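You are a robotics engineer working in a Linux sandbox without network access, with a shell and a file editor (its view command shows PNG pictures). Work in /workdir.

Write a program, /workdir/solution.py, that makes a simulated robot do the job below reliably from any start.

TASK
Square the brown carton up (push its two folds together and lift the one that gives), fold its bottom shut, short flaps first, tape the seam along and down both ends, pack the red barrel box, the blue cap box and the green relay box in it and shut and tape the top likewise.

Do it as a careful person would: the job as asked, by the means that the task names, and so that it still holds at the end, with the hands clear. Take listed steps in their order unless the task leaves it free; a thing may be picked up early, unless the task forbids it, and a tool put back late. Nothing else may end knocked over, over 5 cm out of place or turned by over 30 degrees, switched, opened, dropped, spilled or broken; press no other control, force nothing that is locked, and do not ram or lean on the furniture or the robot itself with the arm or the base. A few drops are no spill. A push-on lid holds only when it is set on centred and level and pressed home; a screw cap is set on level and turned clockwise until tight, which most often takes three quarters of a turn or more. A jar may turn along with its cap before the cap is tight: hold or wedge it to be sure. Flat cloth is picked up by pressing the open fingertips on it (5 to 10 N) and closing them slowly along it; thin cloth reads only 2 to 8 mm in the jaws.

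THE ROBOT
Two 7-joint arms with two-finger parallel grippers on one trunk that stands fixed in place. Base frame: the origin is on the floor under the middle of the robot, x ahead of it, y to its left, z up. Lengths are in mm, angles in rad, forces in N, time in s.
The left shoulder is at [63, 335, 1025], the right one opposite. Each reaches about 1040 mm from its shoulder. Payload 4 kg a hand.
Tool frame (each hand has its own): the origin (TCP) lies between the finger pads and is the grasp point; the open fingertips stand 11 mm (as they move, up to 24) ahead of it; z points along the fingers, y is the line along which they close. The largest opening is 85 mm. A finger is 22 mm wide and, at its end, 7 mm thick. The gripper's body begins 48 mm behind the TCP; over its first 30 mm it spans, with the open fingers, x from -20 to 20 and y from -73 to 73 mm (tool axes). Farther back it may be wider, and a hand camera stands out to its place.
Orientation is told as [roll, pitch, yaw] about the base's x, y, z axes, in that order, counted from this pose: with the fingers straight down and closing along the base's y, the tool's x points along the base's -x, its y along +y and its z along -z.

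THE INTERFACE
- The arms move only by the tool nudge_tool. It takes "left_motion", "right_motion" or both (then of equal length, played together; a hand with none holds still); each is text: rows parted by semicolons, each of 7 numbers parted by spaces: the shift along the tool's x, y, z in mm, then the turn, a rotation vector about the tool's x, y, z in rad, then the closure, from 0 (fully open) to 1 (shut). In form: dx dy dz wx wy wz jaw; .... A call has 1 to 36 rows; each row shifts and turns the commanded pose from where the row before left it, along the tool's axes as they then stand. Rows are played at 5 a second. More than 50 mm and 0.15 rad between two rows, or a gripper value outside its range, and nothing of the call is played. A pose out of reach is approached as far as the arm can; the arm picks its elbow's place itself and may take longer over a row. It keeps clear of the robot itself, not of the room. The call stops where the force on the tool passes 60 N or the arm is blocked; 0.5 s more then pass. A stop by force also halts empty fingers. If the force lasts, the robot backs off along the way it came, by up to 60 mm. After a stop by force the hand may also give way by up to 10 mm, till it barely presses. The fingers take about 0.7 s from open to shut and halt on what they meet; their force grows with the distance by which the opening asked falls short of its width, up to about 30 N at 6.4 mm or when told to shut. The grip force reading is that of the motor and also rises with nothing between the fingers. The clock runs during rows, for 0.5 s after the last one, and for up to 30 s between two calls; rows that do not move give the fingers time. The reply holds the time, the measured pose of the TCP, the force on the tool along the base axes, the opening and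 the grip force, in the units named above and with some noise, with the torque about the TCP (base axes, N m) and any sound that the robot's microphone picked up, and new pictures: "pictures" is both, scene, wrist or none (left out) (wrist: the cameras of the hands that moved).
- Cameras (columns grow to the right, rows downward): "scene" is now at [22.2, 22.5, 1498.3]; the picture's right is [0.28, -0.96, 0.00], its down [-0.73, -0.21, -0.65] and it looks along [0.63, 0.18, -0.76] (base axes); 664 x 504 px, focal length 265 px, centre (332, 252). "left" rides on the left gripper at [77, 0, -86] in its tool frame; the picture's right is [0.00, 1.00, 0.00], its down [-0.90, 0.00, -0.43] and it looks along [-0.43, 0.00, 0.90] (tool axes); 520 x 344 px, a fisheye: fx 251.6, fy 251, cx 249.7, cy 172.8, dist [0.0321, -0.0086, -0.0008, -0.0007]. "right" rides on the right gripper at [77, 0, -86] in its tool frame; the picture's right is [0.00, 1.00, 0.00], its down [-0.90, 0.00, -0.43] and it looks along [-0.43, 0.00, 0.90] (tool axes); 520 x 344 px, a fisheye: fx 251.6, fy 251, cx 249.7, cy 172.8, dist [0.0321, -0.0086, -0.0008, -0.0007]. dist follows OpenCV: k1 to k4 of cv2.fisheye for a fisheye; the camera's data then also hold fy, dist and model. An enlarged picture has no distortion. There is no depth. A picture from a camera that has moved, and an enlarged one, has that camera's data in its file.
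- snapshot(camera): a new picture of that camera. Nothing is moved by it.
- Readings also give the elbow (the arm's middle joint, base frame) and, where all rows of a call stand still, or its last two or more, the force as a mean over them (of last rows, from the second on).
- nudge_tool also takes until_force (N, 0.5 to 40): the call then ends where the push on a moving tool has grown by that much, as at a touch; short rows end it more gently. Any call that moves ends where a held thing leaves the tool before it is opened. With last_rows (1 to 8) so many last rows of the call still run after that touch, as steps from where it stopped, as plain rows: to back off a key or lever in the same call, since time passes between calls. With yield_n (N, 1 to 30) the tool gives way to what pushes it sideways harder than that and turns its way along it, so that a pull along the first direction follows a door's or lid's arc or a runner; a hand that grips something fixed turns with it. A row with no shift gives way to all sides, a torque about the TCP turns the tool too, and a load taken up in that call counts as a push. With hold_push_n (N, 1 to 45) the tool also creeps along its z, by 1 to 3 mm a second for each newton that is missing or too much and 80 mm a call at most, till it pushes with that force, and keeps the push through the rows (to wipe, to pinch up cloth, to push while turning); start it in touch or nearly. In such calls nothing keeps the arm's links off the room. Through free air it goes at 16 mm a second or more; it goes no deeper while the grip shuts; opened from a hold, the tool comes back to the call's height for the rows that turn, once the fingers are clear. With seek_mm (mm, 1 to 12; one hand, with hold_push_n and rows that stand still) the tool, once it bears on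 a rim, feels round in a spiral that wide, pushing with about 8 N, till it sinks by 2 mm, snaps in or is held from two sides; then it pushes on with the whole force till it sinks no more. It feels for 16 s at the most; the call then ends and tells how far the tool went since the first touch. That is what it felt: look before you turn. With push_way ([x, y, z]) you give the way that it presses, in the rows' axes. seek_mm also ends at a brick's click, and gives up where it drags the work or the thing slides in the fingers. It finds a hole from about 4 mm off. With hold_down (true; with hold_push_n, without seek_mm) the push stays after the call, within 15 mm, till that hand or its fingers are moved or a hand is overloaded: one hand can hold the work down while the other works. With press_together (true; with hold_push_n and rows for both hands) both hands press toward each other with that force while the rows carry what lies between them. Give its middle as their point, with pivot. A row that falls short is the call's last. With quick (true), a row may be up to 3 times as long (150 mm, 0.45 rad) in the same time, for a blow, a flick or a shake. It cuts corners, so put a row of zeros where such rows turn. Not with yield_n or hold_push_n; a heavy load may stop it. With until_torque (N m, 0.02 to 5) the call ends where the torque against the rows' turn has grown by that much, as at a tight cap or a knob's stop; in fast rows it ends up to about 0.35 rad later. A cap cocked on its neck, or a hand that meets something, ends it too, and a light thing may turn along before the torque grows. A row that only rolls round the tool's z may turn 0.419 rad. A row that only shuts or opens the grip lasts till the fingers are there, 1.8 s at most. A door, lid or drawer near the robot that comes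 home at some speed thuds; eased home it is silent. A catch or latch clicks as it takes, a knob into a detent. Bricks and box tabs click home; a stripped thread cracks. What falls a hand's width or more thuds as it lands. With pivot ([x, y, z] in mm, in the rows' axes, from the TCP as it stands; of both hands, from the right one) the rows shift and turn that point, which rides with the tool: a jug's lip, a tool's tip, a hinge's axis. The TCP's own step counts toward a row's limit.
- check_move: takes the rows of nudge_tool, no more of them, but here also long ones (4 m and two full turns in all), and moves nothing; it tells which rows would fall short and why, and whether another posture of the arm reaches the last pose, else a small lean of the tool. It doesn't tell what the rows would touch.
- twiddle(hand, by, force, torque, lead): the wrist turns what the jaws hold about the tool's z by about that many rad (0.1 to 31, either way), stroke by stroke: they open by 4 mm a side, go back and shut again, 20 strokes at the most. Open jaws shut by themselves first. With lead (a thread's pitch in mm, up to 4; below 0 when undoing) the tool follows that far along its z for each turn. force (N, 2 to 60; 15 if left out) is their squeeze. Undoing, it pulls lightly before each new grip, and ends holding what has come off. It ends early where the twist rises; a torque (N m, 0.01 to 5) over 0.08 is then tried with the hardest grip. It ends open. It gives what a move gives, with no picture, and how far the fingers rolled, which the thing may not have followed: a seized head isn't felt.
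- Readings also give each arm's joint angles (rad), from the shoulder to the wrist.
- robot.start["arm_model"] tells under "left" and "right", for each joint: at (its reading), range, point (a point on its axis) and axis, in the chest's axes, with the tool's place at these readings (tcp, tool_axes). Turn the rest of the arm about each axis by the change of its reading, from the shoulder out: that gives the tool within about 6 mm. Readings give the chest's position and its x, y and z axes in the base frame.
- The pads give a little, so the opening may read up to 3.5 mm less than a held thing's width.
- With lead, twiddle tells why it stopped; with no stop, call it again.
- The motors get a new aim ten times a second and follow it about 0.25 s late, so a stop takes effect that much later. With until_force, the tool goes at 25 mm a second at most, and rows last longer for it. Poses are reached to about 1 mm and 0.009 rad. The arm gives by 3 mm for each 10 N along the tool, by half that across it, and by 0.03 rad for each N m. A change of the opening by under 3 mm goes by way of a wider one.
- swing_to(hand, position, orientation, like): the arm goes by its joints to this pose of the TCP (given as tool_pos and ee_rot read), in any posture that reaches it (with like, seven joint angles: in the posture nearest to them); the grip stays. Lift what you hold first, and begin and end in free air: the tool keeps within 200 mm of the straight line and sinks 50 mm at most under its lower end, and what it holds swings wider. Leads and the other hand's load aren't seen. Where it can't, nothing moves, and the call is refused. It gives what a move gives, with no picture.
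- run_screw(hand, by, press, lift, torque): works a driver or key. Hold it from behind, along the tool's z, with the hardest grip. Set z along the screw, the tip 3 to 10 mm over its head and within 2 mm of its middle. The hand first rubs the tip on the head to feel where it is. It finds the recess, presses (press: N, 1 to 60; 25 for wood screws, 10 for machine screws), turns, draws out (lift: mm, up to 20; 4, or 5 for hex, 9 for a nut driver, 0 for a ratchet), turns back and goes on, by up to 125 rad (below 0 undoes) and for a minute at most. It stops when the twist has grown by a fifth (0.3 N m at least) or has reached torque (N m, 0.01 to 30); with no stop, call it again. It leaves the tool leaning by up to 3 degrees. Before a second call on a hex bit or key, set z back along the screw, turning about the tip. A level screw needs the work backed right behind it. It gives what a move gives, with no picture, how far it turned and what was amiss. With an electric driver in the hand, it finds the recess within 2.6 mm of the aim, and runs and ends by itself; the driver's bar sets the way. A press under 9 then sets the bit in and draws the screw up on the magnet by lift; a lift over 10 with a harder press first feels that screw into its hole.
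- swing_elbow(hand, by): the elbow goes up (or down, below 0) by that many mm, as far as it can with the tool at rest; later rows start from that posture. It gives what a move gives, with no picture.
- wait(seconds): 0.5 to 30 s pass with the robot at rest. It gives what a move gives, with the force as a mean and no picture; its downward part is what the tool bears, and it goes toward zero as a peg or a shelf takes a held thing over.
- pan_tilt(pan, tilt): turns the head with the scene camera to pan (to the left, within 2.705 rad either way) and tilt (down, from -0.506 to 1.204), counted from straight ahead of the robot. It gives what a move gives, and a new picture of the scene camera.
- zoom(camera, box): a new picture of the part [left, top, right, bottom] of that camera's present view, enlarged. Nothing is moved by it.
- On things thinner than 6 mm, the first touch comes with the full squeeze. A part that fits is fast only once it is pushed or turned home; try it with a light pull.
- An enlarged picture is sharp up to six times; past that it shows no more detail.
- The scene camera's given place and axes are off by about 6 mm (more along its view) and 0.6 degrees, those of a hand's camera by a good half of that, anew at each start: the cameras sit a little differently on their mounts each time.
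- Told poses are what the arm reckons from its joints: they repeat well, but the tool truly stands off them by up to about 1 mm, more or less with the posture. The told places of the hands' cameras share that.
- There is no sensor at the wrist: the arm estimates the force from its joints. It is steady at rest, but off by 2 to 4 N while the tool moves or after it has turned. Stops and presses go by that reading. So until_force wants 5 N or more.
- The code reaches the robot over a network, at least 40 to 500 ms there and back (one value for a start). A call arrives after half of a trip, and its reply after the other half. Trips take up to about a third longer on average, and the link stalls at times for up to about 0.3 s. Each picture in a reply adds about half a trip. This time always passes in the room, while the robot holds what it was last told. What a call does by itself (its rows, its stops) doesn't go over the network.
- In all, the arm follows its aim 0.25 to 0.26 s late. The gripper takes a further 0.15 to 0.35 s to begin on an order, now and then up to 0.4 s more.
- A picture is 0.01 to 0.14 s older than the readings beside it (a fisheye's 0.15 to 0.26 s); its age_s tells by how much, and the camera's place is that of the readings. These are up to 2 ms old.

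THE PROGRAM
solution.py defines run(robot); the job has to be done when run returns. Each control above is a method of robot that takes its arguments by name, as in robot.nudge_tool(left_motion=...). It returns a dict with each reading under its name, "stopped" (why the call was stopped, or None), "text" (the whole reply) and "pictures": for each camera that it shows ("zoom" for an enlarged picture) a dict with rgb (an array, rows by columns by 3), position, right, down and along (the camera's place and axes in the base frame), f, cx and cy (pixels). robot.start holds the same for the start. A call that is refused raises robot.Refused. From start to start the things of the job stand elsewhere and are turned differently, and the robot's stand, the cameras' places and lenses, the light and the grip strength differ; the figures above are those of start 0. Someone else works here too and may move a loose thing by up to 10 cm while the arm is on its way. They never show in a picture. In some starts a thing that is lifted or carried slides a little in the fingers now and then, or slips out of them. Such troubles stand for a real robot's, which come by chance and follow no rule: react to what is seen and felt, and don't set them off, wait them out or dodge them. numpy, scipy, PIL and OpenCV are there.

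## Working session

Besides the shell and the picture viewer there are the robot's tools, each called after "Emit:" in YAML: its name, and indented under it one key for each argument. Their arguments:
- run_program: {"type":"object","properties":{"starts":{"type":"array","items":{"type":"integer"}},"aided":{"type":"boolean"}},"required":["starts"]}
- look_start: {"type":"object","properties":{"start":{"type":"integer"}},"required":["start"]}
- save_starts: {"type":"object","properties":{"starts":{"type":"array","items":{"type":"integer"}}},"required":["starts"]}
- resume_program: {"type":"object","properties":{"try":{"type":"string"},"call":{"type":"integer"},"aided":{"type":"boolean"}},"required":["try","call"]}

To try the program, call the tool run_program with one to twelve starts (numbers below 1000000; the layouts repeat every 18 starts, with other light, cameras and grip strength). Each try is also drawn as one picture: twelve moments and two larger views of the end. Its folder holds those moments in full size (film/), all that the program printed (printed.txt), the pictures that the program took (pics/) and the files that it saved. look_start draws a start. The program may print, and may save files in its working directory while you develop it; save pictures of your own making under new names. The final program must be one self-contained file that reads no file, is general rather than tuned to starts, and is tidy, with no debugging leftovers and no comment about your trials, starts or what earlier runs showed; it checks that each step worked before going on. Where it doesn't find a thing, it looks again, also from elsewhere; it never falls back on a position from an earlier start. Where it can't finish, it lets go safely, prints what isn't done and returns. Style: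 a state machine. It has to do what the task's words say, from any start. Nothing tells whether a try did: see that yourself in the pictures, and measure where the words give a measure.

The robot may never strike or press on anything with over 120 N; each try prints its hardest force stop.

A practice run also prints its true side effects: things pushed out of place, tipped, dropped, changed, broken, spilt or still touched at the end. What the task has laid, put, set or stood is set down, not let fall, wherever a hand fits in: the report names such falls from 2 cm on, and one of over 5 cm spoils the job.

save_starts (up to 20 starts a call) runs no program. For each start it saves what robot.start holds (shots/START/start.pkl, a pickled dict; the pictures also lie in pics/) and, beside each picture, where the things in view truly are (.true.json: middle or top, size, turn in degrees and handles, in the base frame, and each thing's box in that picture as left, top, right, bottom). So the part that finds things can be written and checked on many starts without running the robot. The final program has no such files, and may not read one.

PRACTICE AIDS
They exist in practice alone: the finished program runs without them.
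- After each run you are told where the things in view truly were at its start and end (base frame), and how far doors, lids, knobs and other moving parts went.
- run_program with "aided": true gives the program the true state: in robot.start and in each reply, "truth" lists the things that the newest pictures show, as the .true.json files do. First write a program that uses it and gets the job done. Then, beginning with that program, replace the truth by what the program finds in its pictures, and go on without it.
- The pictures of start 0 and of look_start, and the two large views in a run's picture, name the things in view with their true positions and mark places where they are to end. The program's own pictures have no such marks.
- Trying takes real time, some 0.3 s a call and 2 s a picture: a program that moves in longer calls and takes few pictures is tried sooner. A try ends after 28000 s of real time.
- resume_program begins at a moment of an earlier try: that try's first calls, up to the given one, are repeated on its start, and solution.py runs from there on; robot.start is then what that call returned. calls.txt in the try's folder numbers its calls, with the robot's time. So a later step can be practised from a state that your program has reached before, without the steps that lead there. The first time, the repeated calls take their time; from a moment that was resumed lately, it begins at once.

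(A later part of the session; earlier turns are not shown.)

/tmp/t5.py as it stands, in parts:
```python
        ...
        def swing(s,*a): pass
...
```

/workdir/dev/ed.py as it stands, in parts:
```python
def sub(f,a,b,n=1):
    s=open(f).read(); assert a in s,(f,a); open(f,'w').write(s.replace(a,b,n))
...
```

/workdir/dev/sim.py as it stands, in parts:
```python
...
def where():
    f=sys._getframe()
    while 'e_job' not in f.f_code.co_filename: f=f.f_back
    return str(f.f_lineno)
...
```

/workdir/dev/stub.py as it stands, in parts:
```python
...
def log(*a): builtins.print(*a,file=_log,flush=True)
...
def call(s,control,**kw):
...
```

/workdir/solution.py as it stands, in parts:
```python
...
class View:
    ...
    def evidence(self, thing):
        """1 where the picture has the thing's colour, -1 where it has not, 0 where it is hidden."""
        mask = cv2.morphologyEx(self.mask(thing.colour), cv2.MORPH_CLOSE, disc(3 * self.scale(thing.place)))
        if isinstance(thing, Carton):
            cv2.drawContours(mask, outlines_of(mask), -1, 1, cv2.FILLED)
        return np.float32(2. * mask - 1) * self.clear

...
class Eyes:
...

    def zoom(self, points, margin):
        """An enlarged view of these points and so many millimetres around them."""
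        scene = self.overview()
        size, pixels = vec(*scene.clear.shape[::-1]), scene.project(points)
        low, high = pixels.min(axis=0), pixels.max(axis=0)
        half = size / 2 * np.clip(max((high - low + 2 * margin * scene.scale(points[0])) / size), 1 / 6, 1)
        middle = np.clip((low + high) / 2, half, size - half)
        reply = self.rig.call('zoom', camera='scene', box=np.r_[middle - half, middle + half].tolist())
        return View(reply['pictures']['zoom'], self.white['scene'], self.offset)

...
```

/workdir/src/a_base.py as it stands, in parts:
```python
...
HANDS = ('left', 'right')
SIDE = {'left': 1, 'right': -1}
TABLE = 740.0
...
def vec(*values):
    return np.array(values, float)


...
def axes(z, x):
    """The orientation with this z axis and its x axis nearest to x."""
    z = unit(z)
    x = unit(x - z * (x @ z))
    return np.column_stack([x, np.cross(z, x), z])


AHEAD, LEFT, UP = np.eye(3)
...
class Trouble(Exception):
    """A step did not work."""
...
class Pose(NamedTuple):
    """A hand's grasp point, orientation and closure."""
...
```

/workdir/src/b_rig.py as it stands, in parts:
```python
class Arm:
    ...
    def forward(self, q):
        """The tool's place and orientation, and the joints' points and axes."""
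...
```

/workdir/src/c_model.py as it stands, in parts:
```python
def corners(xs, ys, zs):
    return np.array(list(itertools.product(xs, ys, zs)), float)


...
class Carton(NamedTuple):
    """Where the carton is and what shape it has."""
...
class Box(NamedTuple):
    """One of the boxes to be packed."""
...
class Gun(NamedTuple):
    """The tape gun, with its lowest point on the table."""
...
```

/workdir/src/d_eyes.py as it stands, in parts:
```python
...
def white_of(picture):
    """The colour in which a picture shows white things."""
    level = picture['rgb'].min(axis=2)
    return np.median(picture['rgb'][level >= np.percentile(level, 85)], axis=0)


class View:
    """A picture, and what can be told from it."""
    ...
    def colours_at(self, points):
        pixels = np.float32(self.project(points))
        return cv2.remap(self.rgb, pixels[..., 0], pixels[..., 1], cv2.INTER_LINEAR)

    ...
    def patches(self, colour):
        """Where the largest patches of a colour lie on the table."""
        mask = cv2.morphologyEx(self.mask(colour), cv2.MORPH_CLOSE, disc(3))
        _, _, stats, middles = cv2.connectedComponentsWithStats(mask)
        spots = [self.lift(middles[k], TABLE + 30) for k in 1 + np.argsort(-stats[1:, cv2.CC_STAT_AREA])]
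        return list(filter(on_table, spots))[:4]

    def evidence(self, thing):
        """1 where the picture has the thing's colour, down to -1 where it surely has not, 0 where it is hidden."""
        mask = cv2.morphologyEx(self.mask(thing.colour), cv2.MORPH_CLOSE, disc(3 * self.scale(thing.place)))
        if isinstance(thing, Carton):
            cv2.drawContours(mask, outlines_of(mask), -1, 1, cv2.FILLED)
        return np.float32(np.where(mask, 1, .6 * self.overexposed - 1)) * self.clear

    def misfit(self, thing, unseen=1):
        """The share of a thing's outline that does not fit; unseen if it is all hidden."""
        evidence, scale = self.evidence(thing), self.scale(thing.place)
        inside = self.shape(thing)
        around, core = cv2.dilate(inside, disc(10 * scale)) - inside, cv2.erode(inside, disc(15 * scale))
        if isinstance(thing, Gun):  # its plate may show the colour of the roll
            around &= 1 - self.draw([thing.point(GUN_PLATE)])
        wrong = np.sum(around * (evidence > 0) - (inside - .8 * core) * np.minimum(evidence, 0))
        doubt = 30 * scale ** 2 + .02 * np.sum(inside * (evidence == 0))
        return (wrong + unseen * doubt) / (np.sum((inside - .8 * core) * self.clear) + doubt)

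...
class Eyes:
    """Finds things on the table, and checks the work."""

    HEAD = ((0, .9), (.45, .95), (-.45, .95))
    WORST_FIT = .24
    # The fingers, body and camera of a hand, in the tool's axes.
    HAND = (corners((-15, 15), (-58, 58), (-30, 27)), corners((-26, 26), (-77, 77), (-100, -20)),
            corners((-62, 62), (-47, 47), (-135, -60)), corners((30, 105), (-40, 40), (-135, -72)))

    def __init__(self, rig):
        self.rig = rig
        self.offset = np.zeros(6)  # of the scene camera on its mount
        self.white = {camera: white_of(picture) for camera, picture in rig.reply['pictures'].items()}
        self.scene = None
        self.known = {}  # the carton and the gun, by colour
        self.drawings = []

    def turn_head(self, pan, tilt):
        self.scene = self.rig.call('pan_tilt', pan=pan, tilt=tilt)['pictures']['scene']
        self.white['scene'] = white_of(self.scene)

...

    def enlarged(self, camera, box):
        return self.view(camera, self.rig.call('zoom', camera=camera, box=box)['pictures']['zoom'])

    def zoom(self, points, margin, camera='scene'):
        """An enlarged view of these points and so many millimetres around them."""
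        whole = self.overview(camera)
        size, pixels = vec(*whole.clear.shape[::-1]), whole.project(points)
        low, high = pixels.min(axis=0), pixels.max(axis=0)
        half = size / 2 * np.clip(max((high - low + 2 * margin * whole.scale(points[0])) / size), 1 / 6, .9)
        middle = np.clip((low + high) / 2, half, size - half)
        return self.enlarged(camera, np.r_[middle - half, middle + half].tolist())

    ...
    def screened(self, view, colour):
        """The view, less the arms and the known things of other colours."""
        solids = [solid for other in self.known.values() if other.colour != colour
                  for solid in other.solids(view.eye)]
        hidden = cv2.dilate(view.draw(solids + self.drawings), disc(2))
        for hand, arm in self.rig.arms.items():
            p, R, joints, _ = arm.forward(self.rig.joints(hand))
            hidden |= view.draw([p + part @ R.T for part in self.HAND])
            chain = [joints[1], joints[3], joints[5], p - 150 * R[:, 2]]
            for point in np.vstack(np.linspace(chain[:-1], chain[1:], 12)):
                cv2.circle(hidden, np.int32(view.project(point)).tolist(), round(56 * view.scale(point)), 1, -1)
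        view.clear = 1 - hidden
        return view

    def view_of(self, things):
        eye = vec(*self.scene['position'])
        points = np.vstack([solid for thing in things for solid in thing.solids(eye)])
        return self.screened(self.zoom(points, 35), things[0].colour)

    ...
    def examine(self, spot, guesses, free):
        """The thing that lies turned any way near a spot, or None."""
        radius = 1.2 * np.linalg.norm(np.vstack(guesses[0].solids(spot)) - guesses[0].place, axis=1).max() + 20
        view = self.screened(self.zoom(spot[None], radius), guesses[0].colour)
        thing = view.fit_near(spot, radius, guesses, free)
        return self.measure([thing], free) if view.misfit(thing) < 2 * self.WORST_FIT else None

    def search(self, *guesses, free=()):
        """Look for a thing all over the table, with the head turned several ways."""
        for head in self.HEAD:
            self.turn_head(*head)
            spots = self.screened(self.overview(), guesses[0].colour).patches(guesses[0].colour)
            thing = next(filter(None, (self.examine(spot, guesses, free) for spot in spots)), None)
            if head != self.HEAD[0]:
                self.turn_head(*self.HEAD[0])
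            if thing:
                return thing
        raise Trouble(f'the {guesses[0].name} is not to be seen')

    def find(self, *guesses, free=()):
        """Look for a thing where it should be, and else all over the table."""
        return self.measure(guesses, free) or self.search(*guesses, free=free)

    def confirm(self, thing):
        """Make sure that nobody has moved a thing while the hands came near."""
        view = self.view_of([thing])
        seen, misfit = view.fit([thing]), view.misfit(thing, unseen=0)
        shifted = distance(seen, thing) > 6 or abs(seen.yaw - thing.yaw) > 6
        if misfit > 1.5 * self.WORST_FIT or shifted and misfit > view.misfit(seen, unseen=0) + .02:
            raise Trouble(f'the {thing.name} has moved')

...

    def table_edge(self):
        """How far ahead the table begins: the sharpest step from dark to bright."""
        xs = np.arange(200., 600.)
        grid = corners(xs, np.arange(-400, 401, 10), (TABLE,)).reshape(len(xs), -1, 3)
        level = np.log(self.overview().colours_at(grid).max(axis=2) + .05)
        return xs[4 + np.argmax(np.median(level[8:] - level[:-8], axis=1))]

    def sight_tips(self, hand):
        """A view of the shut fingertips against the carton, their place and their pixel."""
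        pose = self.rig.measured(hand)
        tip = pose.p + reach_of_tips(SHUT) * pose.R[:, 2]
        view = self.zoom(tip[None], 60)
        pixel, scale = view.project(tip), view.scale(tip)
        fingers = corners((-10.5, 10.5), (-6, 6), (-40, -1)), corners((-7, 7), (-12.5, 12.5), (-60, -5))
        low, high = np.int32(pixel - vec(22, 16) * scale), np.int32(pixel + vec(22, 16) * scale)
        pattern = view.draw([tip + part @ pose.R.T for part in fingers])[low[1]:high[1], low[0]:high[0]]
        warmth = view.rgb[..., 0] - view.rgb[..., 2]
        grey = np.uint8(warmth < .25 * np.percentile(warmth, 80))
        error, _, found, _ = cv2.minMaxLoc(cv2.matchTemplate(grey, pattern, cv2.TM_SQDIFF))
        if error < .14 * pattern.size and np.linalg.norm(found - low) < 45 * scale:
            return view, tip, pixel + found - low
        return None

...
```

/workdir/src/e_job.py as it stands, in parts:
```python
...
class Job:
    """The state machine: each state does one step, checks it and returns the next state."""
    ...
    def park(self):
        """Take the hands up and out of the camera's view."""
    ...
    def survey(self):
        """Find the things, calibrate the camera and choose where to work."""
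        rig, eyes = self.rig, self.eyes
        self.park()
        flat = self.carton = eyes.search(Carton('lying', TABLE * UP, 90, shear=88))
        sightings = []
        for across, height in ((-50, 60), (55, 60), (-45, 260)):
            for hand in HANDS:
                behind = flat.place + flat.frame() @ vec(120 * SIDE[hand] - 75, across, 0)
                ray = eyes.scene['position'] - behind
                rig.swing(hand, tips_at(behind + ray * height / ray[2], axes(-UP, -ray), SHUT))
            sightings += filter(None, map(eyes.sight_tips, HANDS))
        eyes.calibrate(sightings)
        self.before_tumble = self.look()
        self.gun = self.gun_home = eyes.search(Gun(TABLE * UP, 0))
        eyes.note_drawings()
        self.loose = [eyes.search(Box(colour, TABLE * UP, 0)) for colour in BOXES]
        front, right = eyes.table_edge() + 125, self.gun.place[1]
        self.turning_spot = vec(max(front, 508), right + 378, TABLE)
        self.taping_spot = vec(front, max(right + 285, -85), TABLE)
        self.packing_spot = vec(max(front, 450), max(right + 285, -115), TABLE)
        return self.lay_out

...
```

```bash
cd /workdir && sed -n 330,700p src/e_job.py; cat src/f_run.py; cat dev/final.sh dev/build.sh dev/ed.py dev/replay.py; cat /tmp/t.py
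```

```text
        """Fold the short flaps well past shut, so that they spring back to about level."""
        rig, carton = self.rig, self.look('shear')
        end = 130 if self.packed else 153
        self.hover(lambda h: on_flap(carton, 'short', h, 0, 20).moved(50 * UP))
        rig.both(lambda h: [on_flap(carton, 'short', h, 0, 20)], guard=15)
        rig.both(lambda h: [on_flap(carton, 'short', h, a) for a in np.linspace(0, end, 14)], touch=25)
        self.release_flaps('short', end)
        # Lying flaps catch more light than the inside of the carton between them.
        spots = np.array([[self.carton.point(x + dx, y, SHORT_HINGE + 4) for dx in (-12, 0, 12) for y in (-35, -25)]
                          for x in (-75, 0, 75)])
        left, inside, right = np.median(self.eyes.view_of([self.carton]).colours_at(spots)[..., 0], axis=1)
        if not self.carton.short or min(left, right) < 1.4 * inside:
            raise Trouble('the short flaps are not folded')
        return self.turn_to_tape

    def release_flaps(self, kind, angle):
        """Let two folded flaps take a set, and let them go."""
        rig, carton = self.rig, self.carton
        rig.wait(CREASE_TIME)
        rig.both(lambda h: [on_flap(carton, kind, h, a) for a in np.linspace(.8 * angle, angle / 2, 5)])
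        rig.both(lambda h: [rig.aim[h].moved(80 * UP)])
        self.park()
        self.carton = self.eyes.find(carton._replace(**{kind: SET * angle}), carton, free=('long',))

    def taping_pose(self):
        """The carton with its seam turned so that the right arm reaches both ends."""
        yaw = ((512 if self.packed else 532) - self.taping_spot[0]) / 6.1
        return self.carton._replace(place=self.taping_spot, yaw=yaw, shear=0)

    def stands_to_tape(self):
        goal = self.taping_pose()
        return distance(self.carton, goal) < 12 and abs(self.carton.yaw - goal.yaw) < 4

    def turn_by_flaps(self, goal):
        def pose(hand, carton, height, jaw):
            point = carton.point(60 * SIDE[hand] - 15, HALF_WIDTH * SIDE[hand], LONG_HINGE + 62 + height)
            return Pose(point, carton.frame() @ axes(-UP, AHEAD), jaw)

        self.look('shear')
        self.steer(pose, goal)

    def turn_to_tape(self):
        self.turn_by_flaps(self.taping_pose())
        return self.fold_long

    def fold_long(self):
        """Fold the long flaps down on the short ones."""
        rig, carton = self.rig, self.look('shear', 'long')

        def pose(hand, angle, gap=0):
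            return on_flap(carton, 'long', hand, angle, gap)

        if distance(carton, self.taping_pose()) > 30 and carton.long < 10:
            return self.turn_to_tape
        self.hover(lambda h: pose(h, 0, 20).moved(50 * UP))
        rig.go('right', pose('right', 0, 20))
        if self.packed:
            # Over the boxes the short flaps take too little set, and would jam the long ones.
            # The left hand holds them down, and the carton still, until one long flap lies on them.
            tip = carton.place + carton.frame() @ vec(0, 31, FLOOR + self.packed[-1].size()[2] - 8)
            hold = tips_at(tip, carton.frame() @ axes(-UP, LEFT), .75)
            rig.go('left', pose('left', 0, 20).moved(65 * UP), hold.moved(180 * UP), hold.moved(70 * UP))
            rig.go('left', hold, touch=20)
            rig.go('right', *(pose('right', a) for a in np.linspace(0, 60, 9)), step=4, guard=40)
            rig.go('left', hold.moved(180 * UP), pose('left', 0, 20).moved(65 * UP), step=15)
            rig.go('right', *(pose('right', a, (60 - a) / 4) for a in np.linspace(60, 90, 5)), step=12)
        rig.go('left', pose('left', 0, 20))
        hands = HANDS[:1] if self.packed else HANDS
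        rig.move({h: [pose(h, a, -a / 18) for a in np.linspace(0, 90, 12)] for h in hands}, step=5, guard=28)
        self.release_flaps('long', 90)
        if self.carton.long < 35:
            raise Trouble('the long flaps are not folded')
        self.done(f'fold the {self.upper_side()} shut')
        return self.take_gun

    # Taping.

    def gun_is_home(self):
        """Find the gun, which may lean on the carton after a fall, and tell whether it is in its place."""
        gun = self.eyes.find(*self.gun.on_each_side(), free=('roll', 'pitch'))
        rests = gun.on_each_side()
        tilted = abs(wrap(gun.roll - rests[0].roll)) > 25 or abs(gun.pitch - rests[0].pitch) > 10
        gap = min(np.linalg.norm(self.carton.beyond(point)) for point in gun.point(Gun.HULL))
        self.gun = gun if tilted and gap < 40 else self.eyes.find(*rests)
        return distance(self.gun, self.gun_home) < 30 and abs(wrap(self.gun.yaw - self.gun_home.yaw)) < 12

    def fetch_gun(self):
        """Slide a gun that has been moved or dropped back to its place."""
        self.park()
        if self.gun_is_home():
            if self.gun.roll:
                return self.flip_gun if self.gun.roll == 180 else self.tip_gun
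            return self.take_gun if self.to_do else None
        gun, home = self.gun, self.gun_home
        angle = np.clip(wrap(home.yaw - gun.yaw), -100, 100)
        facing = AHEAD if abs(wrap(gun.yaw + angle / 2)) < 80 else -AHEAD
        turning = [gun.on_each_side()[0]._replace(place=home.place, yaw=gun.yaw + a) for a in np.linspace(0, angle, 7)]

        def pose(held, lift=2):
            x, y, z = held.point(GUN_NECK)
            return Pose(vec(x, y, max(z, TABLE + 34) + lift), turn(UP, held.yaw) @ axes(-UP, facing), .4)

        self.pick('right', gun, pose(gun, 0), GUN_WIDTHS + vec(0, 20 * abs(sind(gun.roll))))
        self.put('right', *map(pose, (gun, gun._replace(place=home.place), *turning)), jaw=.4)
        self.gun = turning[-1]
        return self.fetch_gun

    def tip_gun(self):
        """Ease a gun that stands on its edge over, so that it lies hub up."""
        rig, hub = self.rig, self.gun.frame() @ UP
        beside = tips_at(self.gun.point(GUN_ROLL) + 55 * hub + 35 * UP, axes(-UP, AHEAD), SHUT)
        rig.swing('right', beside.moved(140 * UP))
        rig.go('right', beside, guard=15)
        rig.go('right', beside.moved(-90 * hub), guard=15)
        self.gun = self.gun._replace(place=self.gun.place - 75 * hub, roll=0)
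        return self.fetch_gun

    def flip_gun(self):
        """Lift an upside-down gun by the end of its handle, turn it round and lay it hub up.

        The handle swivels between the fingers.
        """
        gun, length = self.gun, (GUN_ROLLER - GUN_HEEL)[0]

        def pose(foot, yaw, pitch):
            lean = np.interp(pitch, (0, 55, 125, 180), (0, -42, 42, 0))
            R = turn(UP, yaw) @ turn(LEFT, lean) @ axes(-UP, AHEAD)
            height = (GUN_HALF_WIDTH * abs(cosd(pitch)) + (length + ROLLER_RADIUS) * sind(pitch)
                      + np.interp(pitch, (45, 70, 110, 135), (0, 45, 45, 0)))
            heel = foot + turn(UP, yaw) @ vec(-length * cosd(pitch), 0, height)
            return Pose(heel - np.interp(pitch, (0, 180), (9, 21)) * R[:, 2], R, .4)

        first, yaw = vec(*gun.point(GUN_HEEL + length * AHEAD)[:2], TABLE), wrap(gun.yaw)
        foot = vec(660, gun.place[1] + 25, TABLE)
        self.pick('right', gun, pose(first, yaw, -2.3), GUN_WIDTHS)
        self.put('right', pose(first, yaw, 2), *(pose(foot, yaw, a) for a in np.linspace(2, 90, 12)),
                 *(pose(foot, a, 90) for a in np.linspace(yaw, -155, 3)),
                 *(pose(foot, -155, a) for a in np.linspace(90, 180, 10)), jaw=.4)
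        return self.fetch_gun

    def take_gun(self):
        """Grip the gun's handle, and raise it with its roller down."""
        self.look('shear', 'long')
        if not self.stands_to_tape():
            self.carry(self.taping_pose())
            return self.take_gun
        if not self.gun_is_home() or self.gun.roll:
            return self.fetch_gun
        path = gun_raising(self.gun, 1)
        self.pick('right', self.gun, path[0].gripping(.4), GUN_WIDTHS)
        self.hub = self.eyes.hub()
        self.rig.go('right', *path, step=12)
        return self.tape

    def check_gun(self):
        if np.sum(self.eyes.hub() != self.hub) > .25 * np.sum(self.hub):
            raise Trouble('the tape gun has slid in the fingers')

    def tape(self):
        """Roll tape up the far end, along the seam and down the near end, and cut it there."""
        rig, carton, frame = self.rig, self.carton, self.carton.frame()
        wall = HALF_LENGTH + SKIN + ROLLER_RADIUS

        def at(x, z, lean, y=0):
            return gun_pose(carton.top(x, y, z), frame @ turn(LEFT, lean) @ GUN_UPRIGHT)

        def roll(*points, step=5):
            rig.go('right', *(at(*point) for point in points), step=step, guard=38)

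        # The left hand holds the flaps down and the carton still, first ahead of the gun, then behind it.
        both_flaps = tips_at(carton.top(-85, 0, -10), frame @ axes(vec(.35, 0, -1), AHEAD), .3, edge=-1)
        far_half = tips_at(carton.top(75, 20, -10), axes(vec(-.12, -.5, -.85), frame @ AHEAD), SHUT)
        self.check_gun()
        self.eyes.confirm(carton)
        rig.swing('left', both_flaps.moved(140 * UP))
        rig.go('left', both_flaps.moved(70 * UP))
        rig.go('left', both_flaps, step=8)
        for point in ((50, 50, 0, -170), (wall, 45, 10), (wall + 12, 10, 20), (wall + 4, -37, 40)):
            rig.go('right', at(*point), step=15)
            self.check_gun()
        roll((wall - 9, -40, 42), (wall - 13, 2, 45), step=4)
        roll((wall + 2, 0, 40), (wall + 2, 12, 15), (118, 18, 0), (103, 18, -8))
        self.check_gun()
        roll((103, 6, -8), (10, 6, -8), (10, 11, -8))
        rig.go('left', both_flaps.moved(40 * UP), both_flaps.moved(frame @ vec(0, 90, 50)),
               far_half.moved(frame @ vec(-100, 70, 50)), step=15)
        roll((10, 6, -8), (-60, 6, -8))
        rig.go('left', far_half.moved(frame @ vec(0, 40, 45)), far_half.moved(20 * UP), far_half, step=12)
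        roll((-104, 6, -8), (-106, 17, -8))
        self.check_gun()
        roll((-120, 15, -50), (-wall - 4, 5, -72), (-wall - 4, -6, -72))
        roll((9 - wall, -13, -72), (13 - wall, -41, -72), step=4)
        rig.heard.clear()
        for lean in (-50, -45, -41, -37, -33):
            rig.go('right', at(6 - wall, -38, lean))
            if 'snap' in rig.heard and 'rip' not in rig.heard:
                break
            rig.heard.clear()
        rig.go('right', at(-wall - 15, -38, lean), step=15)
        rig.go('left', far_half.moved(60 * UP), step=15)
        return self.lay_gun_down

    def lay_gun_down(self):
        """Take the gun off the carton and lay it in its place, feeling for the table in case it has slid."""
        rig, carton = self.rig, self.carton
        frame = rig.aim['right'].R @ GUN_HAND.T
        roller = rig.aim['right'].p + frame @ (GUN_ROLLER - GUN_GRIP - 20 * AHEAD)
        beside = carton.frame() @ LEFT * min(0, (carton.place - roller) @ carton.frame() @ LEFT - 150)
        if beside.any():
            clear = gun_pose(roller, blend(frame, GUN_UPRIGHT, .5))
            rig.go('right', clear, clear.moved(beside + 30 * UP), step=15)
        path = gun_raising(self.gun_home, LIFT_OFF)[::-1]
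        rig.go('right', path[0].moved(120 * UP), step=15)
        rig.go('right', path[0], touch=8)
        slid = (rig.aim['right'].p - path[0].p)[2] / sind(90 * LIFT_OFF)
        self.gun = self.gun_home
        self.put('right', *(pose.moved(-slid * pose.R @ GUN_HAND.T @ AHEAD) for pose in path), jaw=.4)
        return self.inspect_tape

    def inspect_tape(self):
        """See that tape covers the seam and runs down both ends; else tape again."""
        carton, end = self.look('shear', 'long'), HALF_LENGTH + SKIN
        view, across = self.eyes.view_of([carton]), carton.frame() @ LEFT
        faintest = min(view.contrast(*carton.seam()),
                       view.contrast(carton.top(-end, 0, -15), carton.top(-end, 0, -48), across))
        if faintest > TAPE_CONTRAST:
            behind = Pose(carton.top(end, 0, 45), carton.frame() @ axes(vec(0, .4, -1), AHEAD), .5)
            self.rig.swing('right', behind.moved(50 * UP))
            self.rig.go('right', self.rig.within_reach('right', behind))
            view = self.eyes.from_hand('right')
            faintest = view.contrast(carton.top(end, 0, -15), carton.top(end, 0, -48), across)
        if faintest <= TAPE_CONTRAST or carton.long < 75:
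            print(f'inspect_tape: the {self.upper_side()} is not wholly taped')
            return self.take_gun
        self.carton = carton._replace(short=90, long=90)
        self.done(f'tape the {self.upper_side()}')
        return self.fetch_gun if self.packed else self.turn_over

    # Packing.

    def turn_over(self):
        """Give the carton a quarter turn toward standing on its taped bottom."""
        carton = self.before_tumble = self.look()
        if abs(carton.place[0] - self.turning_spot[0]) > 55:
            self.carry(carton._replace(place=self.turning_spot, yaw=0))
        else:
            self.carry(Carton('on end' if carton.stance == 'inverted' else 'upright', self.turning_spot, 0), -90)
        return self.check_stance

    def turn_to_pack(self):
        self.turn_by_flaps(Carton('upright', self.packing_spot, 90))
        return self.take_box

    def in_carton(self, y, z, jaw):
        """The hand with a box so far to the left of the carton's middle and above its floor."""
        frame = turn(UP, self.carton.yaw - 90)
        point = self.carton.place + frame @ vec(0, y, FLOOR + BOX_GRIP + z)
        return Pose(point, frame @ turn(AHEAD, y / 9) @ BOX_HAND, jaw)

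    def take_box(self):
        """Find the next box and pick it up."""
        carton = self.look('shear')
        if np.linalg.norm(carton.place - self.packing_spot) > 30 or abs(carton.yaw - 90) > 10:
            return self.turn_to_pack
        if not self.loose:
            return self.fold_short
        try:
            box = self.eyes.find(*self.loose[0].on_each_side())
        except Trouble:
            return self.look_inside
        self.loose = [box, *(self.eyes.measure([other]) or other for other in self.loose[1:])]
        if self.room_at(box) < 0:
            return self.drag_box
        self.pick('left', box, box.grasp(), BOX_WIDTHS)
        return self.pack_box

    def room_at(self, box):
        """How much room and reach the hand has to spare in picking up a box."""
        grasp = box.grasp()
        fingers = [grasp.p + side * 38 * grasp.R[:, 1] for side in (-1, 1)]
        return min(np.linalg.norm(self.carton.beyond(box.place)) - 90,
                   720 - self.rig.arms['left'].stretch(grasp.moved(20 * UP)),
                   *(np.linalg.norm(other.beyond(finger)) - 15 for other in self.loose[1:] for finger in fingers))

    def drag_box(self):
        """Press the fingertips on the next box, and draw it to the nearest place with room and reach."""
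        rig, box = self.rig, self.loose[0]
        front = min(box.place[0], self.taping_spot[0] - 80)
        goals = [box._replace(place=box.place + turn(UP, angle) @ LEFT * length)
                 for length in range(40, 241, 20) for angle in range(0, 360, 30)]
        goal = max((goal for goal in goals if goal.place[0] >= front), key=lambda goal: min(self.room_at(goal), 20))
        outward = self.carton.beyond(box.place)
        lean = unit(outward) if 0 < np.linalg.norm(outward) < 90 else -AHEAD
        press = tips_at(box.place + (box.size()[2] - 3) * UP, axes(-UP - .47 * lean, AHEAD), SHUT)
        rig.swing('left', press.moved(190 * UP))
        rig.go('left', press.moved(30 * UP), guard=15)
        self.eyes.confirm(box)
        rig.go('left', press, press.moved(goal.place - box.place), step=8)
        self.loose[0] = goal
        return self.take_box

    def look_inside(self):
        """Look in the carton for a box that is not on the table, and take it up again."""
        rig, box = self.rig, self.loose[0]
        rig.swing('left', self.in_carton(0, 200, .3).moved(-30 * AHEAD))
        view, floor = self.eyes.from_hand('left'), self.carton.place + FLOOR * UP
        view.clear = view.draw(self.carton.solids(view.eye)[:1])
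        if np.sum(view.mask(box.colour)) < 200 * view.scale(floor) ** 2:
            print(f'look_inside: the {box.name} is not to be seen')
            return self.take_box
        box = view.fit_near(floor + 20 * UP, 140, box._replace(place=floor).on_each_side())
        graspable = view.misfit(box) < 2 * Eyes.WORST_FIT and abs(wrap(box.yaw, 180)) < 35
        if graspable and self.visits[self.look_inside] < 3:
            y = (box.place - floor) @ self.carton.frame() @ AHEAD
            self.pick('left', box, self.in_carton(y, 0, .25), BOX_WIDTHS)
            return self.pack_box
        return self.count_packed()

    def pack_box(self):
        """Set the box down in the carton: the first on the right, the next on the left, the last between."""
        rig, y = self.rig, (-44, 44, 0)[len(self.packed)]
        over = self.in_carton(0, 185, SHUT)
        raised = rig.aim['left'].moved(UP * (over.p - rig.aim['left'].p)[2])
        rig.go('left', rig.within_reach('left', raised), over.moved(260 * LEFT), step=20)
        self.carton = self.eyes.find(self.carton)
        rig.go('left', self.in_carton(0, 185, SHUT), step=20)
        rig.go('left', self.in_carton(.8 * y, 120, SHUT), guard=12)
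        rig.go('left', self.in_carton(y, 60, SHUT), guard=12)
        rig.go('left', self.in_carton(y, -1, SHUT), touch=12)
        if (rig.aim['left'].p - self.in_carton(y, 0, SHUT).p)[2] > 22 and self.visits[self.pack_box] < 3:
            print('pack_box: another box is in the way')
            self.put_box_back()
            return self.make_room
        self.put('left', rig.aim['left'].moved(UP), jaw=.33)
        rig.go('left', rig.aim['left'].moved(36 * UP), self.in_carton(0, 70, .33), self.in_carton(0, 200, .33), step=15)
        return self.count_packed()

    def count_packed(self):
        self.packed.append(self.loose.pop(0))
        self.done(f'pack the {self.packed[-1].name}')
        return self.make_room if len(self.packed) == 2 else self.take_box

    def make_room(self):
        """Part the boxes with opening fingers, which does not push the carton away."""
        rig = self.rig
        self.look()
        rig.swing('left', self.in_carton(0, 200, .95))
        rig.go('left', self.in_carton(0, 70, .95), step=15)
        if not rig.go('left', self.in_carton(0, 4, .95), touch=20):
            rig.go('left', *(self.in_carton(0, reach_of_tips(jaw) - 20, jaw) for jaw in np.linspace(.8, 0, 9)))
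            rig.go('left', self.in_carton(0, 0, .33))
        rig.go('left', self.in_carton(0, 200, .33), step=20)
        return self.take_box

    def put_box_back(self):
        rig, grasp = self.rig, self.loose[0].grasp()
        self.park()
        rig.swing('left', grasp.gripping(SHUT).moved(80 * UP))
        rig.go('left', grasp.gripping(SHUT), touch=8)
        self.put('left', rig.aim['left'], jaw=grasp.jaw)


def run(robot):
    job = Job(robot)
    job.run(job.survey)
#!/bin/bash
cd /workdir; cat src/a_base.py src/b_rig.py src/c_model.py src/d_eyes.py src/e_job.py src/f_run.py > solution.py
python3 - <<'PY'
import ast,re,collections
s=open('solution.py').read(); t=ast.parse(s); exec(s,{})
w=collections.Counter(re.findall(r'[A-Za-z_]\w*',s)); names=set()
for n in ast.walk(t):
    if isinstance(n,(ast.FunctionDef,ast.ClassDef)): names.add(n.name)
    elif isinstance(n,ast.Name) and isinstance(n.ctx,ast.Store): names.add(n.id)
    elif isinstance(n,ast.Attribute) and isinstance(n.ctx,ast.Store): names.add(n.attr)
    elif isinstance(n,ast.alias): names.add(n.asname or n.name)
print('unused',[n for n in names if w[n]<2],'longest',max(map(len,s.splitlines())),'lines',s.count('\n'))
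for f in ast.walk(t):
    if isinstance(f,ast.FunctionDef):
        st={n.id for n in ast.walk(f) if isinstance(n,ast.Name) and isinstance(n.ctx,ast.Store)}; ld={n.id for n in ast.walk(f) if isinstance(n,ast.Name) and isinstance(n.ctx,ast.Load)}
        if st-ld-{'_'}: print(f.name,st-ld-{'_'})
PY
#!/bin/bash
# build.sh [RUN STATE [nth]] : development build, optionally resuming at a saved state
cd /workdir; cat src/a_base.py src/b_rig.py src/c_model.py src/d_eyes.py src/e_job.py dev/stub.py dev/main.py $EXTRA > solution.py
python3 - "$@" <<'PY'
import sys,glob,pickle
r=None
if len(sys.argv)>2:
    d=sorted(glob.glob('runs/%s*'%sys.argv[1]))[0]; S=[s for s in pickle.load(open(d+'/saved.pkl','rb')) if s[1]==sys.argv[2]][int(sys.argv[3]) if len(sys.argv)>3 else 0]; r=pickle.dumps(S); print(d,'call',S[0])
open('solution.py','a').write('RESUME=%r\n'%r)
PY
def sub(f,a,b,n=1):
    s=open(f).read(); assert a in s,(f,a); open(f,'w').write(s.replace(a,b,n))
A='/workdir/src/a_base.py'; B='/workdir/src/b_rig.py'; M='/workdir/src/c_model.py'; E='/workdir/src/d_eyes.py'; J='/workdir/src/e_job.py'; S='/workdir/dev/stub.py'
import sys,json,glob,pickle,numpy as np
from PIL import Image
for f in ('a_base','b_rig','c_model','d_eyes'): exec(open(f'/workdir/src/{f}.py').read())
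I=lambda v:','.join('%d'%round(x) for x in v)
def pic(f):
    d=json.load(open(f[:-3]+'json')); d['rgb']=np.array(Image.open(f).convert('RGB')); return d
class R0:
    def __init__(s,start,q): s.arms={h:Arm(h,start) for h in HANDS}; s.joints=q.get; s.reply={'pictures':{}}
def load(run):
    D=sorted(glob.glob(f'/workdir/runs/{run}*'))[0]; M,start=pickle.load(open(D+'/meas.pkl','rb')); Z=sorted(glob.glob(D+'/pics/*zoom.png'),key=lambda f:int(f.split('/')[-1].split('_')[0]))
    for m in M:
        m=eval(m,dict(vars(np),**globals())); e=Eyes(R0(start,m['q'])); vars(e).update(m['e']); m['eyes']=e; m['file']=Z[m['n']]; yield m
def view(m): e=m['eyes']; return e.screened(View(pic(m['file']),e.white['scene'] if isinstance(e.white,dict) else e.white,e.offset),m['g'][0].colour)
def overlay(m,v,thing):
    im=pic(m['file'])['rgb']; k=v.mask(thing.colour)>0; im[k]=im[k]*.7+(0,70,0); im[v.clear==0]=im[v.clear==0]*.6+(0,0,90)
    cv2.drawContours(im,cv2.findContours(v.draw(thing.solids(v.eye)),cv2.RETR_LIST,cv2.CHAIN_APPROX_NONE)[0],-1,(255,0,255),2); return im
def show(ims,cols=4,w=380):
    ims=[cv2.resize(i,(w,w*504//664),interpolation=cv2.INTER_AREA) for i in ims]; cols=min(cols,len(ims)); ims+=[0*ims[0]]*(-len(ims)%cols)
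    Image.fromarray(np.vstack([np.hstack(ims[k:k+cols]) for k in range(0,len(ims),cols)])).save('/workdir/pics/m.png')
exec(open('/workdir/dev/replay.py').read())
P='/workdir/runs/074_start2016/pics/'
w=white_of(pic(P+'007_scene.png')); ims=[]
def ov(f,v,t):
    im=pic(f)['rgb']; k=v.mask(t.colour)>0; im[k]=im[k]*.7+(0,70,0)
    cv2.drawContours(im,cv2.findContours(v.draw(t.solids(v.eye)),cv2.RETR_LIST,cv2.CHAIN_APPROX_NONE)[0],-1,(255,0,255),1); ims.append(im)
for f,t,r in (('011',Carton('lying',vec(595,85,TABLE),90,88),300),('008',Gun(vec(609,-331,TABLE),10),200),('011',Box('red',vec(557,268,TABLE),126),90),('011',Box('blue',vec(609,408,TABLE),-42),70),('011',Box('green',vec(746,320,TABLE),-67),70)):
    v=View(pic(P+f+'_zoom.png'),w); c=v.fit_near(t.place+30*UP,r,[t]); print(t.colour,I(c.place-t.place),round(c.yaw-t.yaw),'m%.2f'%v.misfit(c)); ov(P+f+'_zoom.png',v,c)
e=Eyes.__new__(Eyes); e.scene=pic(P+'007_scene.png'); e.white={'scene':w}; e.offset=np.zeros(6); print('edge',e.table_edge(),609-214)
show(ims+[e.scene['rgb']],3,440)
```

```bash
cd /workdir && python3 /tmp/t.py; cat dev/stub.py dev/main.py; ls runs/074_start2016/pics | head -30
```

```text
brown 141,-19,0 -92 m0.24
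orange and red -9,4,0 0 m0.16
red -20,-2,0 -7 m0.38
blue -19,-4,0 169 m0.37
green -15,3,0 182 m0.34
edge 255.0 395


import builtins, pickle, sys, functools
_log=open('log.txt','w'); _tr=open('trace.txt','w')
def log(*a): builtins.print(*a,file=_log,flush=True)
def print(*a): log('!!',*a,'@%d'%NC[0])
np.set_printoptions(precision=1,suppress=True,linewidth=200)
_call=Rig.call; TRUTH={}; NC=[0]; SAVED=[]; MEAS=[]; INHAND={}; LAST={'z':0}
NAMES={'red':'red barrel box','blue':'blue cap box','green':'green relay box','orange and red':'red tape gun'}
I=lambda v:','.join('%d'%round(x) for x in v)
def _line():
    f=sys._getframe(); out=[]
    while f:
        if isinstance(f.f_locals.get('self'),Job) and f.f_code.co_name!='run': out.append('%s:%d'%(f.f_code.co_name,f.f_lineno-f.f_code.co_firstlineno))
        f=f.f_back
    return '/'.join(out[::-1])
def _flaps():
    out=[]
    for n,t in sorted(TRUTH.items()):
        if 'now' in t and abs(t['now'])>4.5 and abs(t['now']-90)>4.5 and n not in('right wall','back wall'): out.append(''.join(w[0] for w in n.split()).upper().replace('BF','b').replace('TF','t')+'=%.0f'%t['now'])
        elif n=='brown carton': out.insert(0,'C%s y%g t%s'%(I(t['centre']),t['yaw'],t.get('tilt')))
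    return ' '.join(out)
def call(s,control,**kw):
    NC[0]+=1; o=_call(s,control,**kw); LAST['z']+=control=='zoom'
    if 'truth' in o:
        TRUTH.clear()
        for t in o['truth']: TRUTH[t['name'].replace('brown carton ','')]=t
    if 'left_elbow' in o:
        builtins.print(NC[0],control[:7],_line(),'t%.0f'%o['time_s'],*['%s p%s q%s F%s w%.0f|'%(h[0],I(s.measured(h,0).p),I(s.joints(h)*100),I(s.force(h)),s.width(h)) for h in HANDS],_flaps(),o.get('heard',''),(o.get('stopped') or '')[:40],file=_tr,flush=True)
        for h in HANDS:
            if not s.held[h]: INHAND.pop(h,None); continue
            m=s.measured(h,0); c=[(np.linalg.norm(vec(*TRUTH[n]['centre'])-m.p),n) for n in NAMES.values() if n in TRUTH]
            if h not in INHAND and c and min(c)[0]<90: INHAND[h]=[min(c)[1],vec(0,0,14*(h=='left'))]
            if h in INHAND and INHAND[h][0] in TRUTH:
                t=TRUTH[INHAND[h][0]]; d=(GUN_HAND if h=='right' else np.eye(3))@m.R.T@(t['centre']-m.p)+(GUN_GRIP if h=='right' else 0)
                if np.linalg.norm(((d-INHAND[h][1])*(1,0,1)))>4: log('  INHAND',t['name'][:9],I(d),'tilt',t.get('tilt'),'@%d'%NC[0],_line(),'w%.0f'%s.width(h)); INHAND[h][1]=d
        if 'thud' in str(o.get('heard')): log('  THUD',NC[0],_line())
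    if o.get('stopped') and 'left the tool' not in o['stopped']: log('  STOP',NC[0],_line(),o['stopped'][:60])
    return o
Rig.call=call
def true(c):
    T=TRUTH
    try:
        if not isinstance(c,Carton): t=T[NAMES[c.colour]]; return c._replace(place=vec(*t['centre'][:2],TABLE),yaw=c.yaw+wrap(t['yaw']-c.yaw))
        if c.stance=='lying': t=T['brown carton']; return c._replace(place=vec(*t['centre'][:2],TABLE),yaw=t['yaw']+180)
        m=(vec(*T['brown carton']['centre'])+T['back wall']['centre'])/2; m[2]=TABLE
        if c.stance=='on end': return c._replace(place=m)
        v=vec(*T['brown carton']['centre'])-T['back wall']['centre']; yaw=c.yaw+wrap(T['brown carton']['yaw']-c.yaw,180)
        return c._replace(place=m,yaw=yaw,shear=wrap(yaw+90-np.degrees(np.arctan2(v[1],v[0])),180))
    except KeyError: return None
_fit=View.fit
def fit(v,g,free=()):
    r=_fit(v,g,free); who=sys._getframe(1).f_code.co_name
    if who=='fit_near': return r
    s=LAST['job'].eyes; t=true(r); m=v.misfit(r,who!='confirm')
    with np.printoptions(precision=4,threshold=10**9): MEAS.append(repr(dict(n=LAST['z']-1,state=LAST['state'],who=who,g=g,free=free,t=t,r=r,m=m,q={h:s.rig.joints(h) for h in HANDS},e={k:v for k,v in vars(s).items() if k not in('rig','scene')})))
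    pickle.dump((MEAS,{k:s.rig.robot.start[k] for k in('arm_model','chest position')}),open('meas.pkl','wb'))
    e=[] if t is None else [*(r.place-t.place)[:2],r.yaw-t.yaw]
    log('  SEE' if m>.17 or max(np.abs(e+[0]))>5.5 else '  see',who[0],getattr(r,'stance',r.colour)[:6],I([*r.place[:2],*r[r._fields.index('yaw'):]]),'m%.2f'%m,'e'+I(e)); return r
View.fit=fit
_cal=Eyes.calibrate
def cal(s,S): _cal(s,S); log('  cal' if len(S)==6 else '  CAL',len(S),s.offset,'edge',s.table_edge())
Eyes.calibrate=cal
_con=View.contrast
def con(v,*a): c=_con(v,*a); log('  C%.2f'%c); return c
View.contrast=con
_hub=Eyes.hub
def hub(s):
    h=_hub(s); r=LAST['job'].hub
    if LAST['state']!='take_gun': log('  H%.0f'%(100*np.sum(h!=r)/max(r.sum(),1)))
    return h
Eyes.hub=hub
def _state(f):
    @functools.wraps(f)
    def g(job):
        s=job.eyes; log('==',f.__name__,NC[0]); LAST.update(state=f.__name__,job=job)
        d={k:v for k,v in vars(job).items() if k not in('rig','eyes','visits','interrupted','hub')}; e={k:v for k,v in vars(s).items() if k not in('rig','scene')}
        with np.printoptions(precision=4,threshold=10**9): SAVED.append((NC[0],f.__name__,repr((d,e,s.rig.held,{h:s.rig.aim[h].jaw for h in HANDS}))))
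        pickle.dump(SAVED,open('saved.pkl','wb'))
        try: return f(job)
        except Trouble as t:
            import traceback; log('  AT','/'.join('%s:%d'%(fr.f_code.co_name,n-fr.f_code.co_firstlineno) for fr,n in list(traceback.walk_tb(t.__traceback__))[1:3])); raise
    return g
for _n in 'recover survey lay_out square check_stance true_up fold_short turn_to_tape fold_long fetch_gun tip_gun flip_gun take_gun tape lay_gun_down inspect_tape turn_over turn_to_pack take_box drag_box look_inside pack_box make_room'.split():
    if hasattr(Job,_n): setattr(Job,_n,_state(getattr(Job,_n)))


def run(robot):
    robot.start.setdefault('pictures',{}); job=Job(robot); state=job.survey
    if RESUME:
        n,name,r=pickle.loads(RESUME); NC[0]=n; d,e,job.rig.held,jaw=eval(r,dict(vars(np),**globals())); vars(job).update(d); vars(job.eyes).update(e); state=getattr(job,name); job.eyes.turn_head(0,.9)
        for h in HANDS: job.rig.aim[h]=job.rig.aim[h].gripping(jaw[h])
    job.run(state)
000_left.json
000_left.png
000_right.json
000_right.png
000_scene.json
000_scene.png
007_scene.json
007_scene.png
008_zoom.json
008_zoom.png
009_zoom.json
009_zoom.png
010_zoom.json
010_zoom.png
011_zoom.json
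011_zoom.png
012_scene.json
012_scene.png
013_zoom.json
013_zoom.png
014_zoom.json
014_zoom.png
015_zoom.json
015_zoom.png
016_zoom.json
016_zoom.png
017_scene.json
017_scene.png
018_scene.json
018_scene.png
```

View /workdir/pics/m.png

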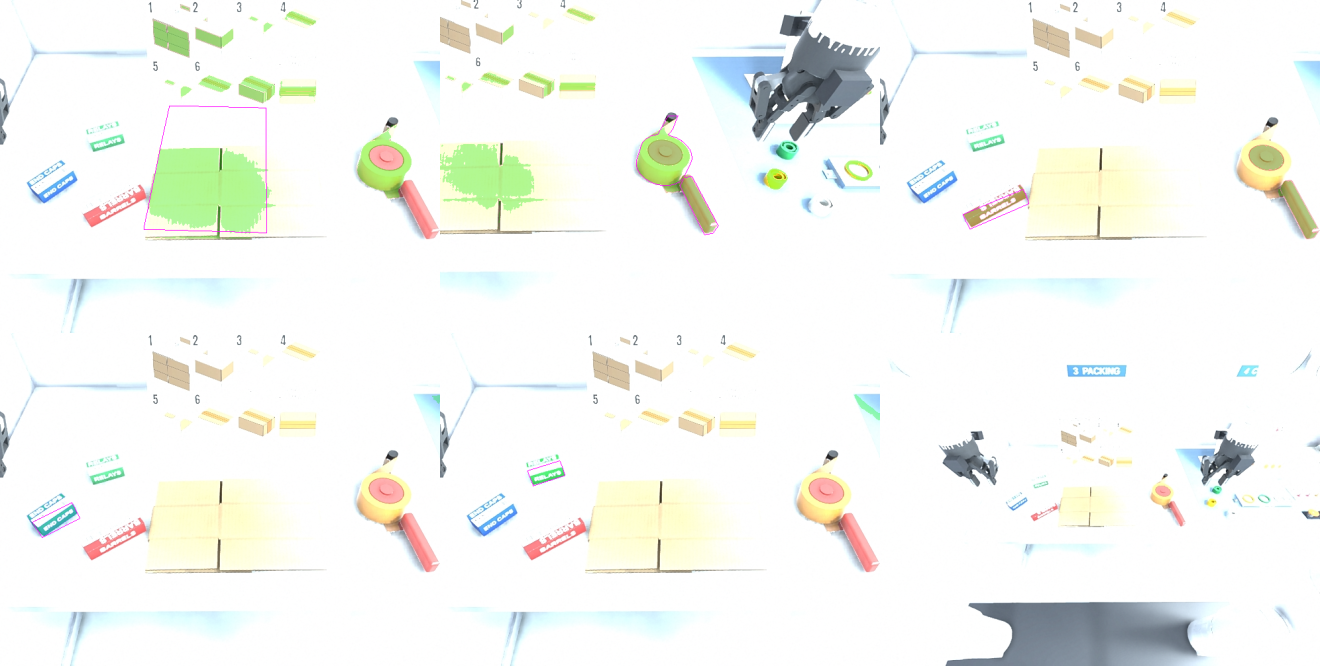

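```bash
cd /workdir && cat > /tmp/e.py <<'EOF'
exec(open('/workdir/dev/ed.py').read())
sub(E,'''        """1 where the picture has the thing's colour, down to -1 where it surely has not, 0 where it is hidden."""''',
'''        """1 where the picture has the thing's colour, -1 where it has not, 0 where it is hidden."""''')
sub(E,'np.float32(np.where(mask, 1, .6 * self.overexposed - 1)) * self.clear','(2 * np.float32(mask) - 1) * self.clear')
sub(E,'np.sum(around * (evidence > 0) - (inside - .8 * core) * np.minimum(evidence, 0))','np.sum(around * (evidence > 0) + (inside - .8 * core) * (evidence < 0))')
sub(E,'''    HEAD = ((0, .9), (.45, .95), (-.45, .95))
''','')
sub(E,'''        self.scene = None
''','''        self.camera = self.picture = None  # the camera in use, and its whole picture
''')
s=open(E).read()
a=s.index('    def turn_head('); b=s.index('    def enlarged(')
s=s[:a]+'''    def use(self, camera, reply):
        self.camera, self.picture = camera, reply['pictures'][camera]
        self.white[camera] = white_of(self.picture)

    def turn_head(self, pan):
        self.use('scene', self.rig.call('pan_tilt', pan=pan, tilt=.9))

    @contextlib.contextmanager
    def head_turned(self, pan):
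        try:
            yield self.turn_head(pan)
        finally:
            if pan:
                self.turn_head(0)

    @contextlib.contextmanager
    def hand_raised(self, hand):
        """Use the camera of a hand, from high over the table."""
        parked = self.rig.aim[hand]
        self.rig.swing(hand, Pose(vec(500, 200 * SIDE[hand], TABLE + 400), axes(.5 * AHEAD - UP, AHEAD), 0))
        try:
            yield self.use(hand, self.rig.call('snapshot', camera=hand))
        finally:
            self.turn_head(0)
            self.rig.swing(hand, parked)

    def view(self, camera, picture):
        return View(picture, self.white[camera], self.offset * (camera == 'scene'))

    def overview(self):
        return self.view(self.camera, self.picture)

'''+s[b:]
a=s.index('    def search('); b=s.index('    def find(')
s=s[:a]+'''    def search(self, *guesses, free=()):
        """Look for a thing all over the table: with the head turned several ways, then from each empty hand."""
        empty = [hand for hand in HANDS if not self.rig.held[hand]]
        for lookout in (*map(self.head_turned, (0, .45, -.45)), *map(self.hand_raised, empty)):
            with lookout:
                for spot in self.screened(self.overview(), guesses[0].colour).patches(guesses[0].colour):
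                    if thing := self.examine(spot, guesses, free):
                        return thing
        raise Trouble(f'the {guesses[0].name} is not to be seen')

'''+s[b:]
a=s.index('    def table_edge('); b=s.index('    def sight_tips(')
s=s[:a]+'''    def table_edge(self):
        """How far ahead the table begins: the sharpest step from dark to bright, as most cameras show it."""
        xs, edges = np.arange(200., 600.), []
        grid = corners(xs, np.arange(-400, 401, 10), (TABLE,)).reshape(len(xs), -1, 3)
        for camera in ('scene', *HANDS):
            view = self.view(camera, self.rig.call('snapshot', camera=camera)['pictures'][camera])
            level = np.log(view.colours_at(grid).max(axis=2) + .05)
            edges.append(xs[4 + np.argmax(np.median(level[8:] - level[:-8], axis=1))])
        return np.median(edges)

'''+s[b:]
open(E,'w').write(s)
sub(E,"def zoom(self, points, margin, camera='scene'):","def zoom(self, points, margin):")
sub(E,"whole = self.overview(camera)","whole = self.overview()")
sub(E,"return self.enlarged(camera, np.r_[middle","return self.enlarged(self.camera, np.r_[middle")
sub(E,'''        for hand, arm in self.rig.arms.items():
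            p, R, joints, _ = arm.forward(self.rig.joints(hand))''','''        for hand in set(HANDS) - {self.camera}:
            p, R, joints, _ = self.rig.arms[hand].forward(self.rig.joints(hand))''')
sub(E,"eye = vec(*self.scene['position'])","eye = vec(*self.picture['position'])")
sub(E,"misfit > 1.5 * self.WORST_FIT or","misfit > 2.5 * self.WORST_FIT or")
sub(J,"eyes.scene['position']","eyes.picture['position']")
sub(S,"not in('rig','scene')","not in('rig','picture')",5)
sub(S,",'edge',s.table_edge())",")")
sub('/workdir/dev/main.py',"turn_head(0,.9)","turn_head(0)")
EOF
python3 /tmp/e.py && grep -n "scene" src/*.py; python3 -V
cat > dev/x_edge.py <<'EOF'

def run(robot):
    job=Job(robot); job.park(); e=job.eyes; e.turn_head(0); LAST.update(state='x',job=job)
    xs = np.arange(200., 600.); grid = corners(xs, np.arange(-400, 401, 10), (TABLE,)).reshape(len(xs), -1, 3); out=[]
    for camera in ('scene', *HANDS):
        view = e.view(camera, e.rig.call('snapshot', camera=camera)['pictures'][camera])
        level = np.log(view.colours_at(grid).max(axis=2) + .05); p=np.median(level[8:] - level[:-8], axis=1); k=np.argmax(p)
        out.append('%d(%.2f/%.2f)'%(xs[4+k],p[k],p[np.abs(np.arange(len(p))-k)>20].max()))
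    log('EDGE',*out)
    for h in HANDS:
        with e.hand_raised(h):
            for g in (Carton('lying', TABLE * UP, 90, shear=88), *([Gun(TABLE*UP,0)] if h=='right' else [Box(c,TABLE*UP,0) for c in ('green','blue')])):
                t=next(filter(None,(e.examine(s,[g],()) for s in e.screened(e.overview(),g.colour).patches(g.colour))),None)
                log('FOUND',h,g.name,bool(t))
EOF
EXTRA=dev/x_edge.py dev/build.sh; cat dev/logs.py
```

```text
src/d_eyes.py:169:        self.offset = np.zeros(6)  # of the scene camera on its mount
src/d_eyes.py:180:        self.use('scene', self.rig.call('pan_tilt', pan=pan, tilt=.9))
src/d_eyes.py:202:        return View(picture, self.white[camera], self.offset * (camera == 'scene'))
src/d_eyes.py:303:        for camera in ('scene', *HANDS):
src/d_eyes.py:326:        """Find how the scene camera sits on its mount from where it shows the fingertips."""
Python 3.13.15
import sys,glob,re
R=sorted(glob.glob('/workdir/runs/*')); pre=sys.argv[1] if len(sys.argv)>1 else R[-1].split('/')[-1][:3]
AB=dict(survey='sv',lay_out='lo',square='sq',check_stance='cs',true_up='tu',fold_short='fs',turn_to_tape='tt',fold_long='fl',take_gun='tg',tape='T',lay_gun_down='lg',inspect_tape='it',turn_over='to',turn_to_pack='tp',take_box='tb',pack_box='pb',fetch_gun='fg',recover='rec',make_room='mr')
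for d in R:
    if not d.split('/')[-1].startswith(pre): continue
    out=[]
    for l in open(d+'/log.txt'):
        w=l.split()
        if w[0]=='==': out.append(AB.get(w[1],w[1]))
        elif len(sys.argv)<3 and (re.fullmatch(r'H\d',w[0]) or w[0]=='!!' and w[2]=='stopped' or w[:3]==['SEE','m','lying'] and len(out)==1): pass
        elif w[0] not in('see','cal') or len(sys.argv)>2: out.append(' '.join(w) if len(w)==1 else '['+' '.join(w).replace('stopped in ','').replace('the force on the tool','F').replace(' hand','')[:90]+']')
    print(d.split('/')[-1],' '.join(out).replace('sv lo lo sq cs tu tu fs tt fl tg T','A').replace('to cs to cs tp tb pb tb pb mr tb pb tb fs tt fl tg T','B')[:9999 if len(sys.argv)>2 else 1300])
```

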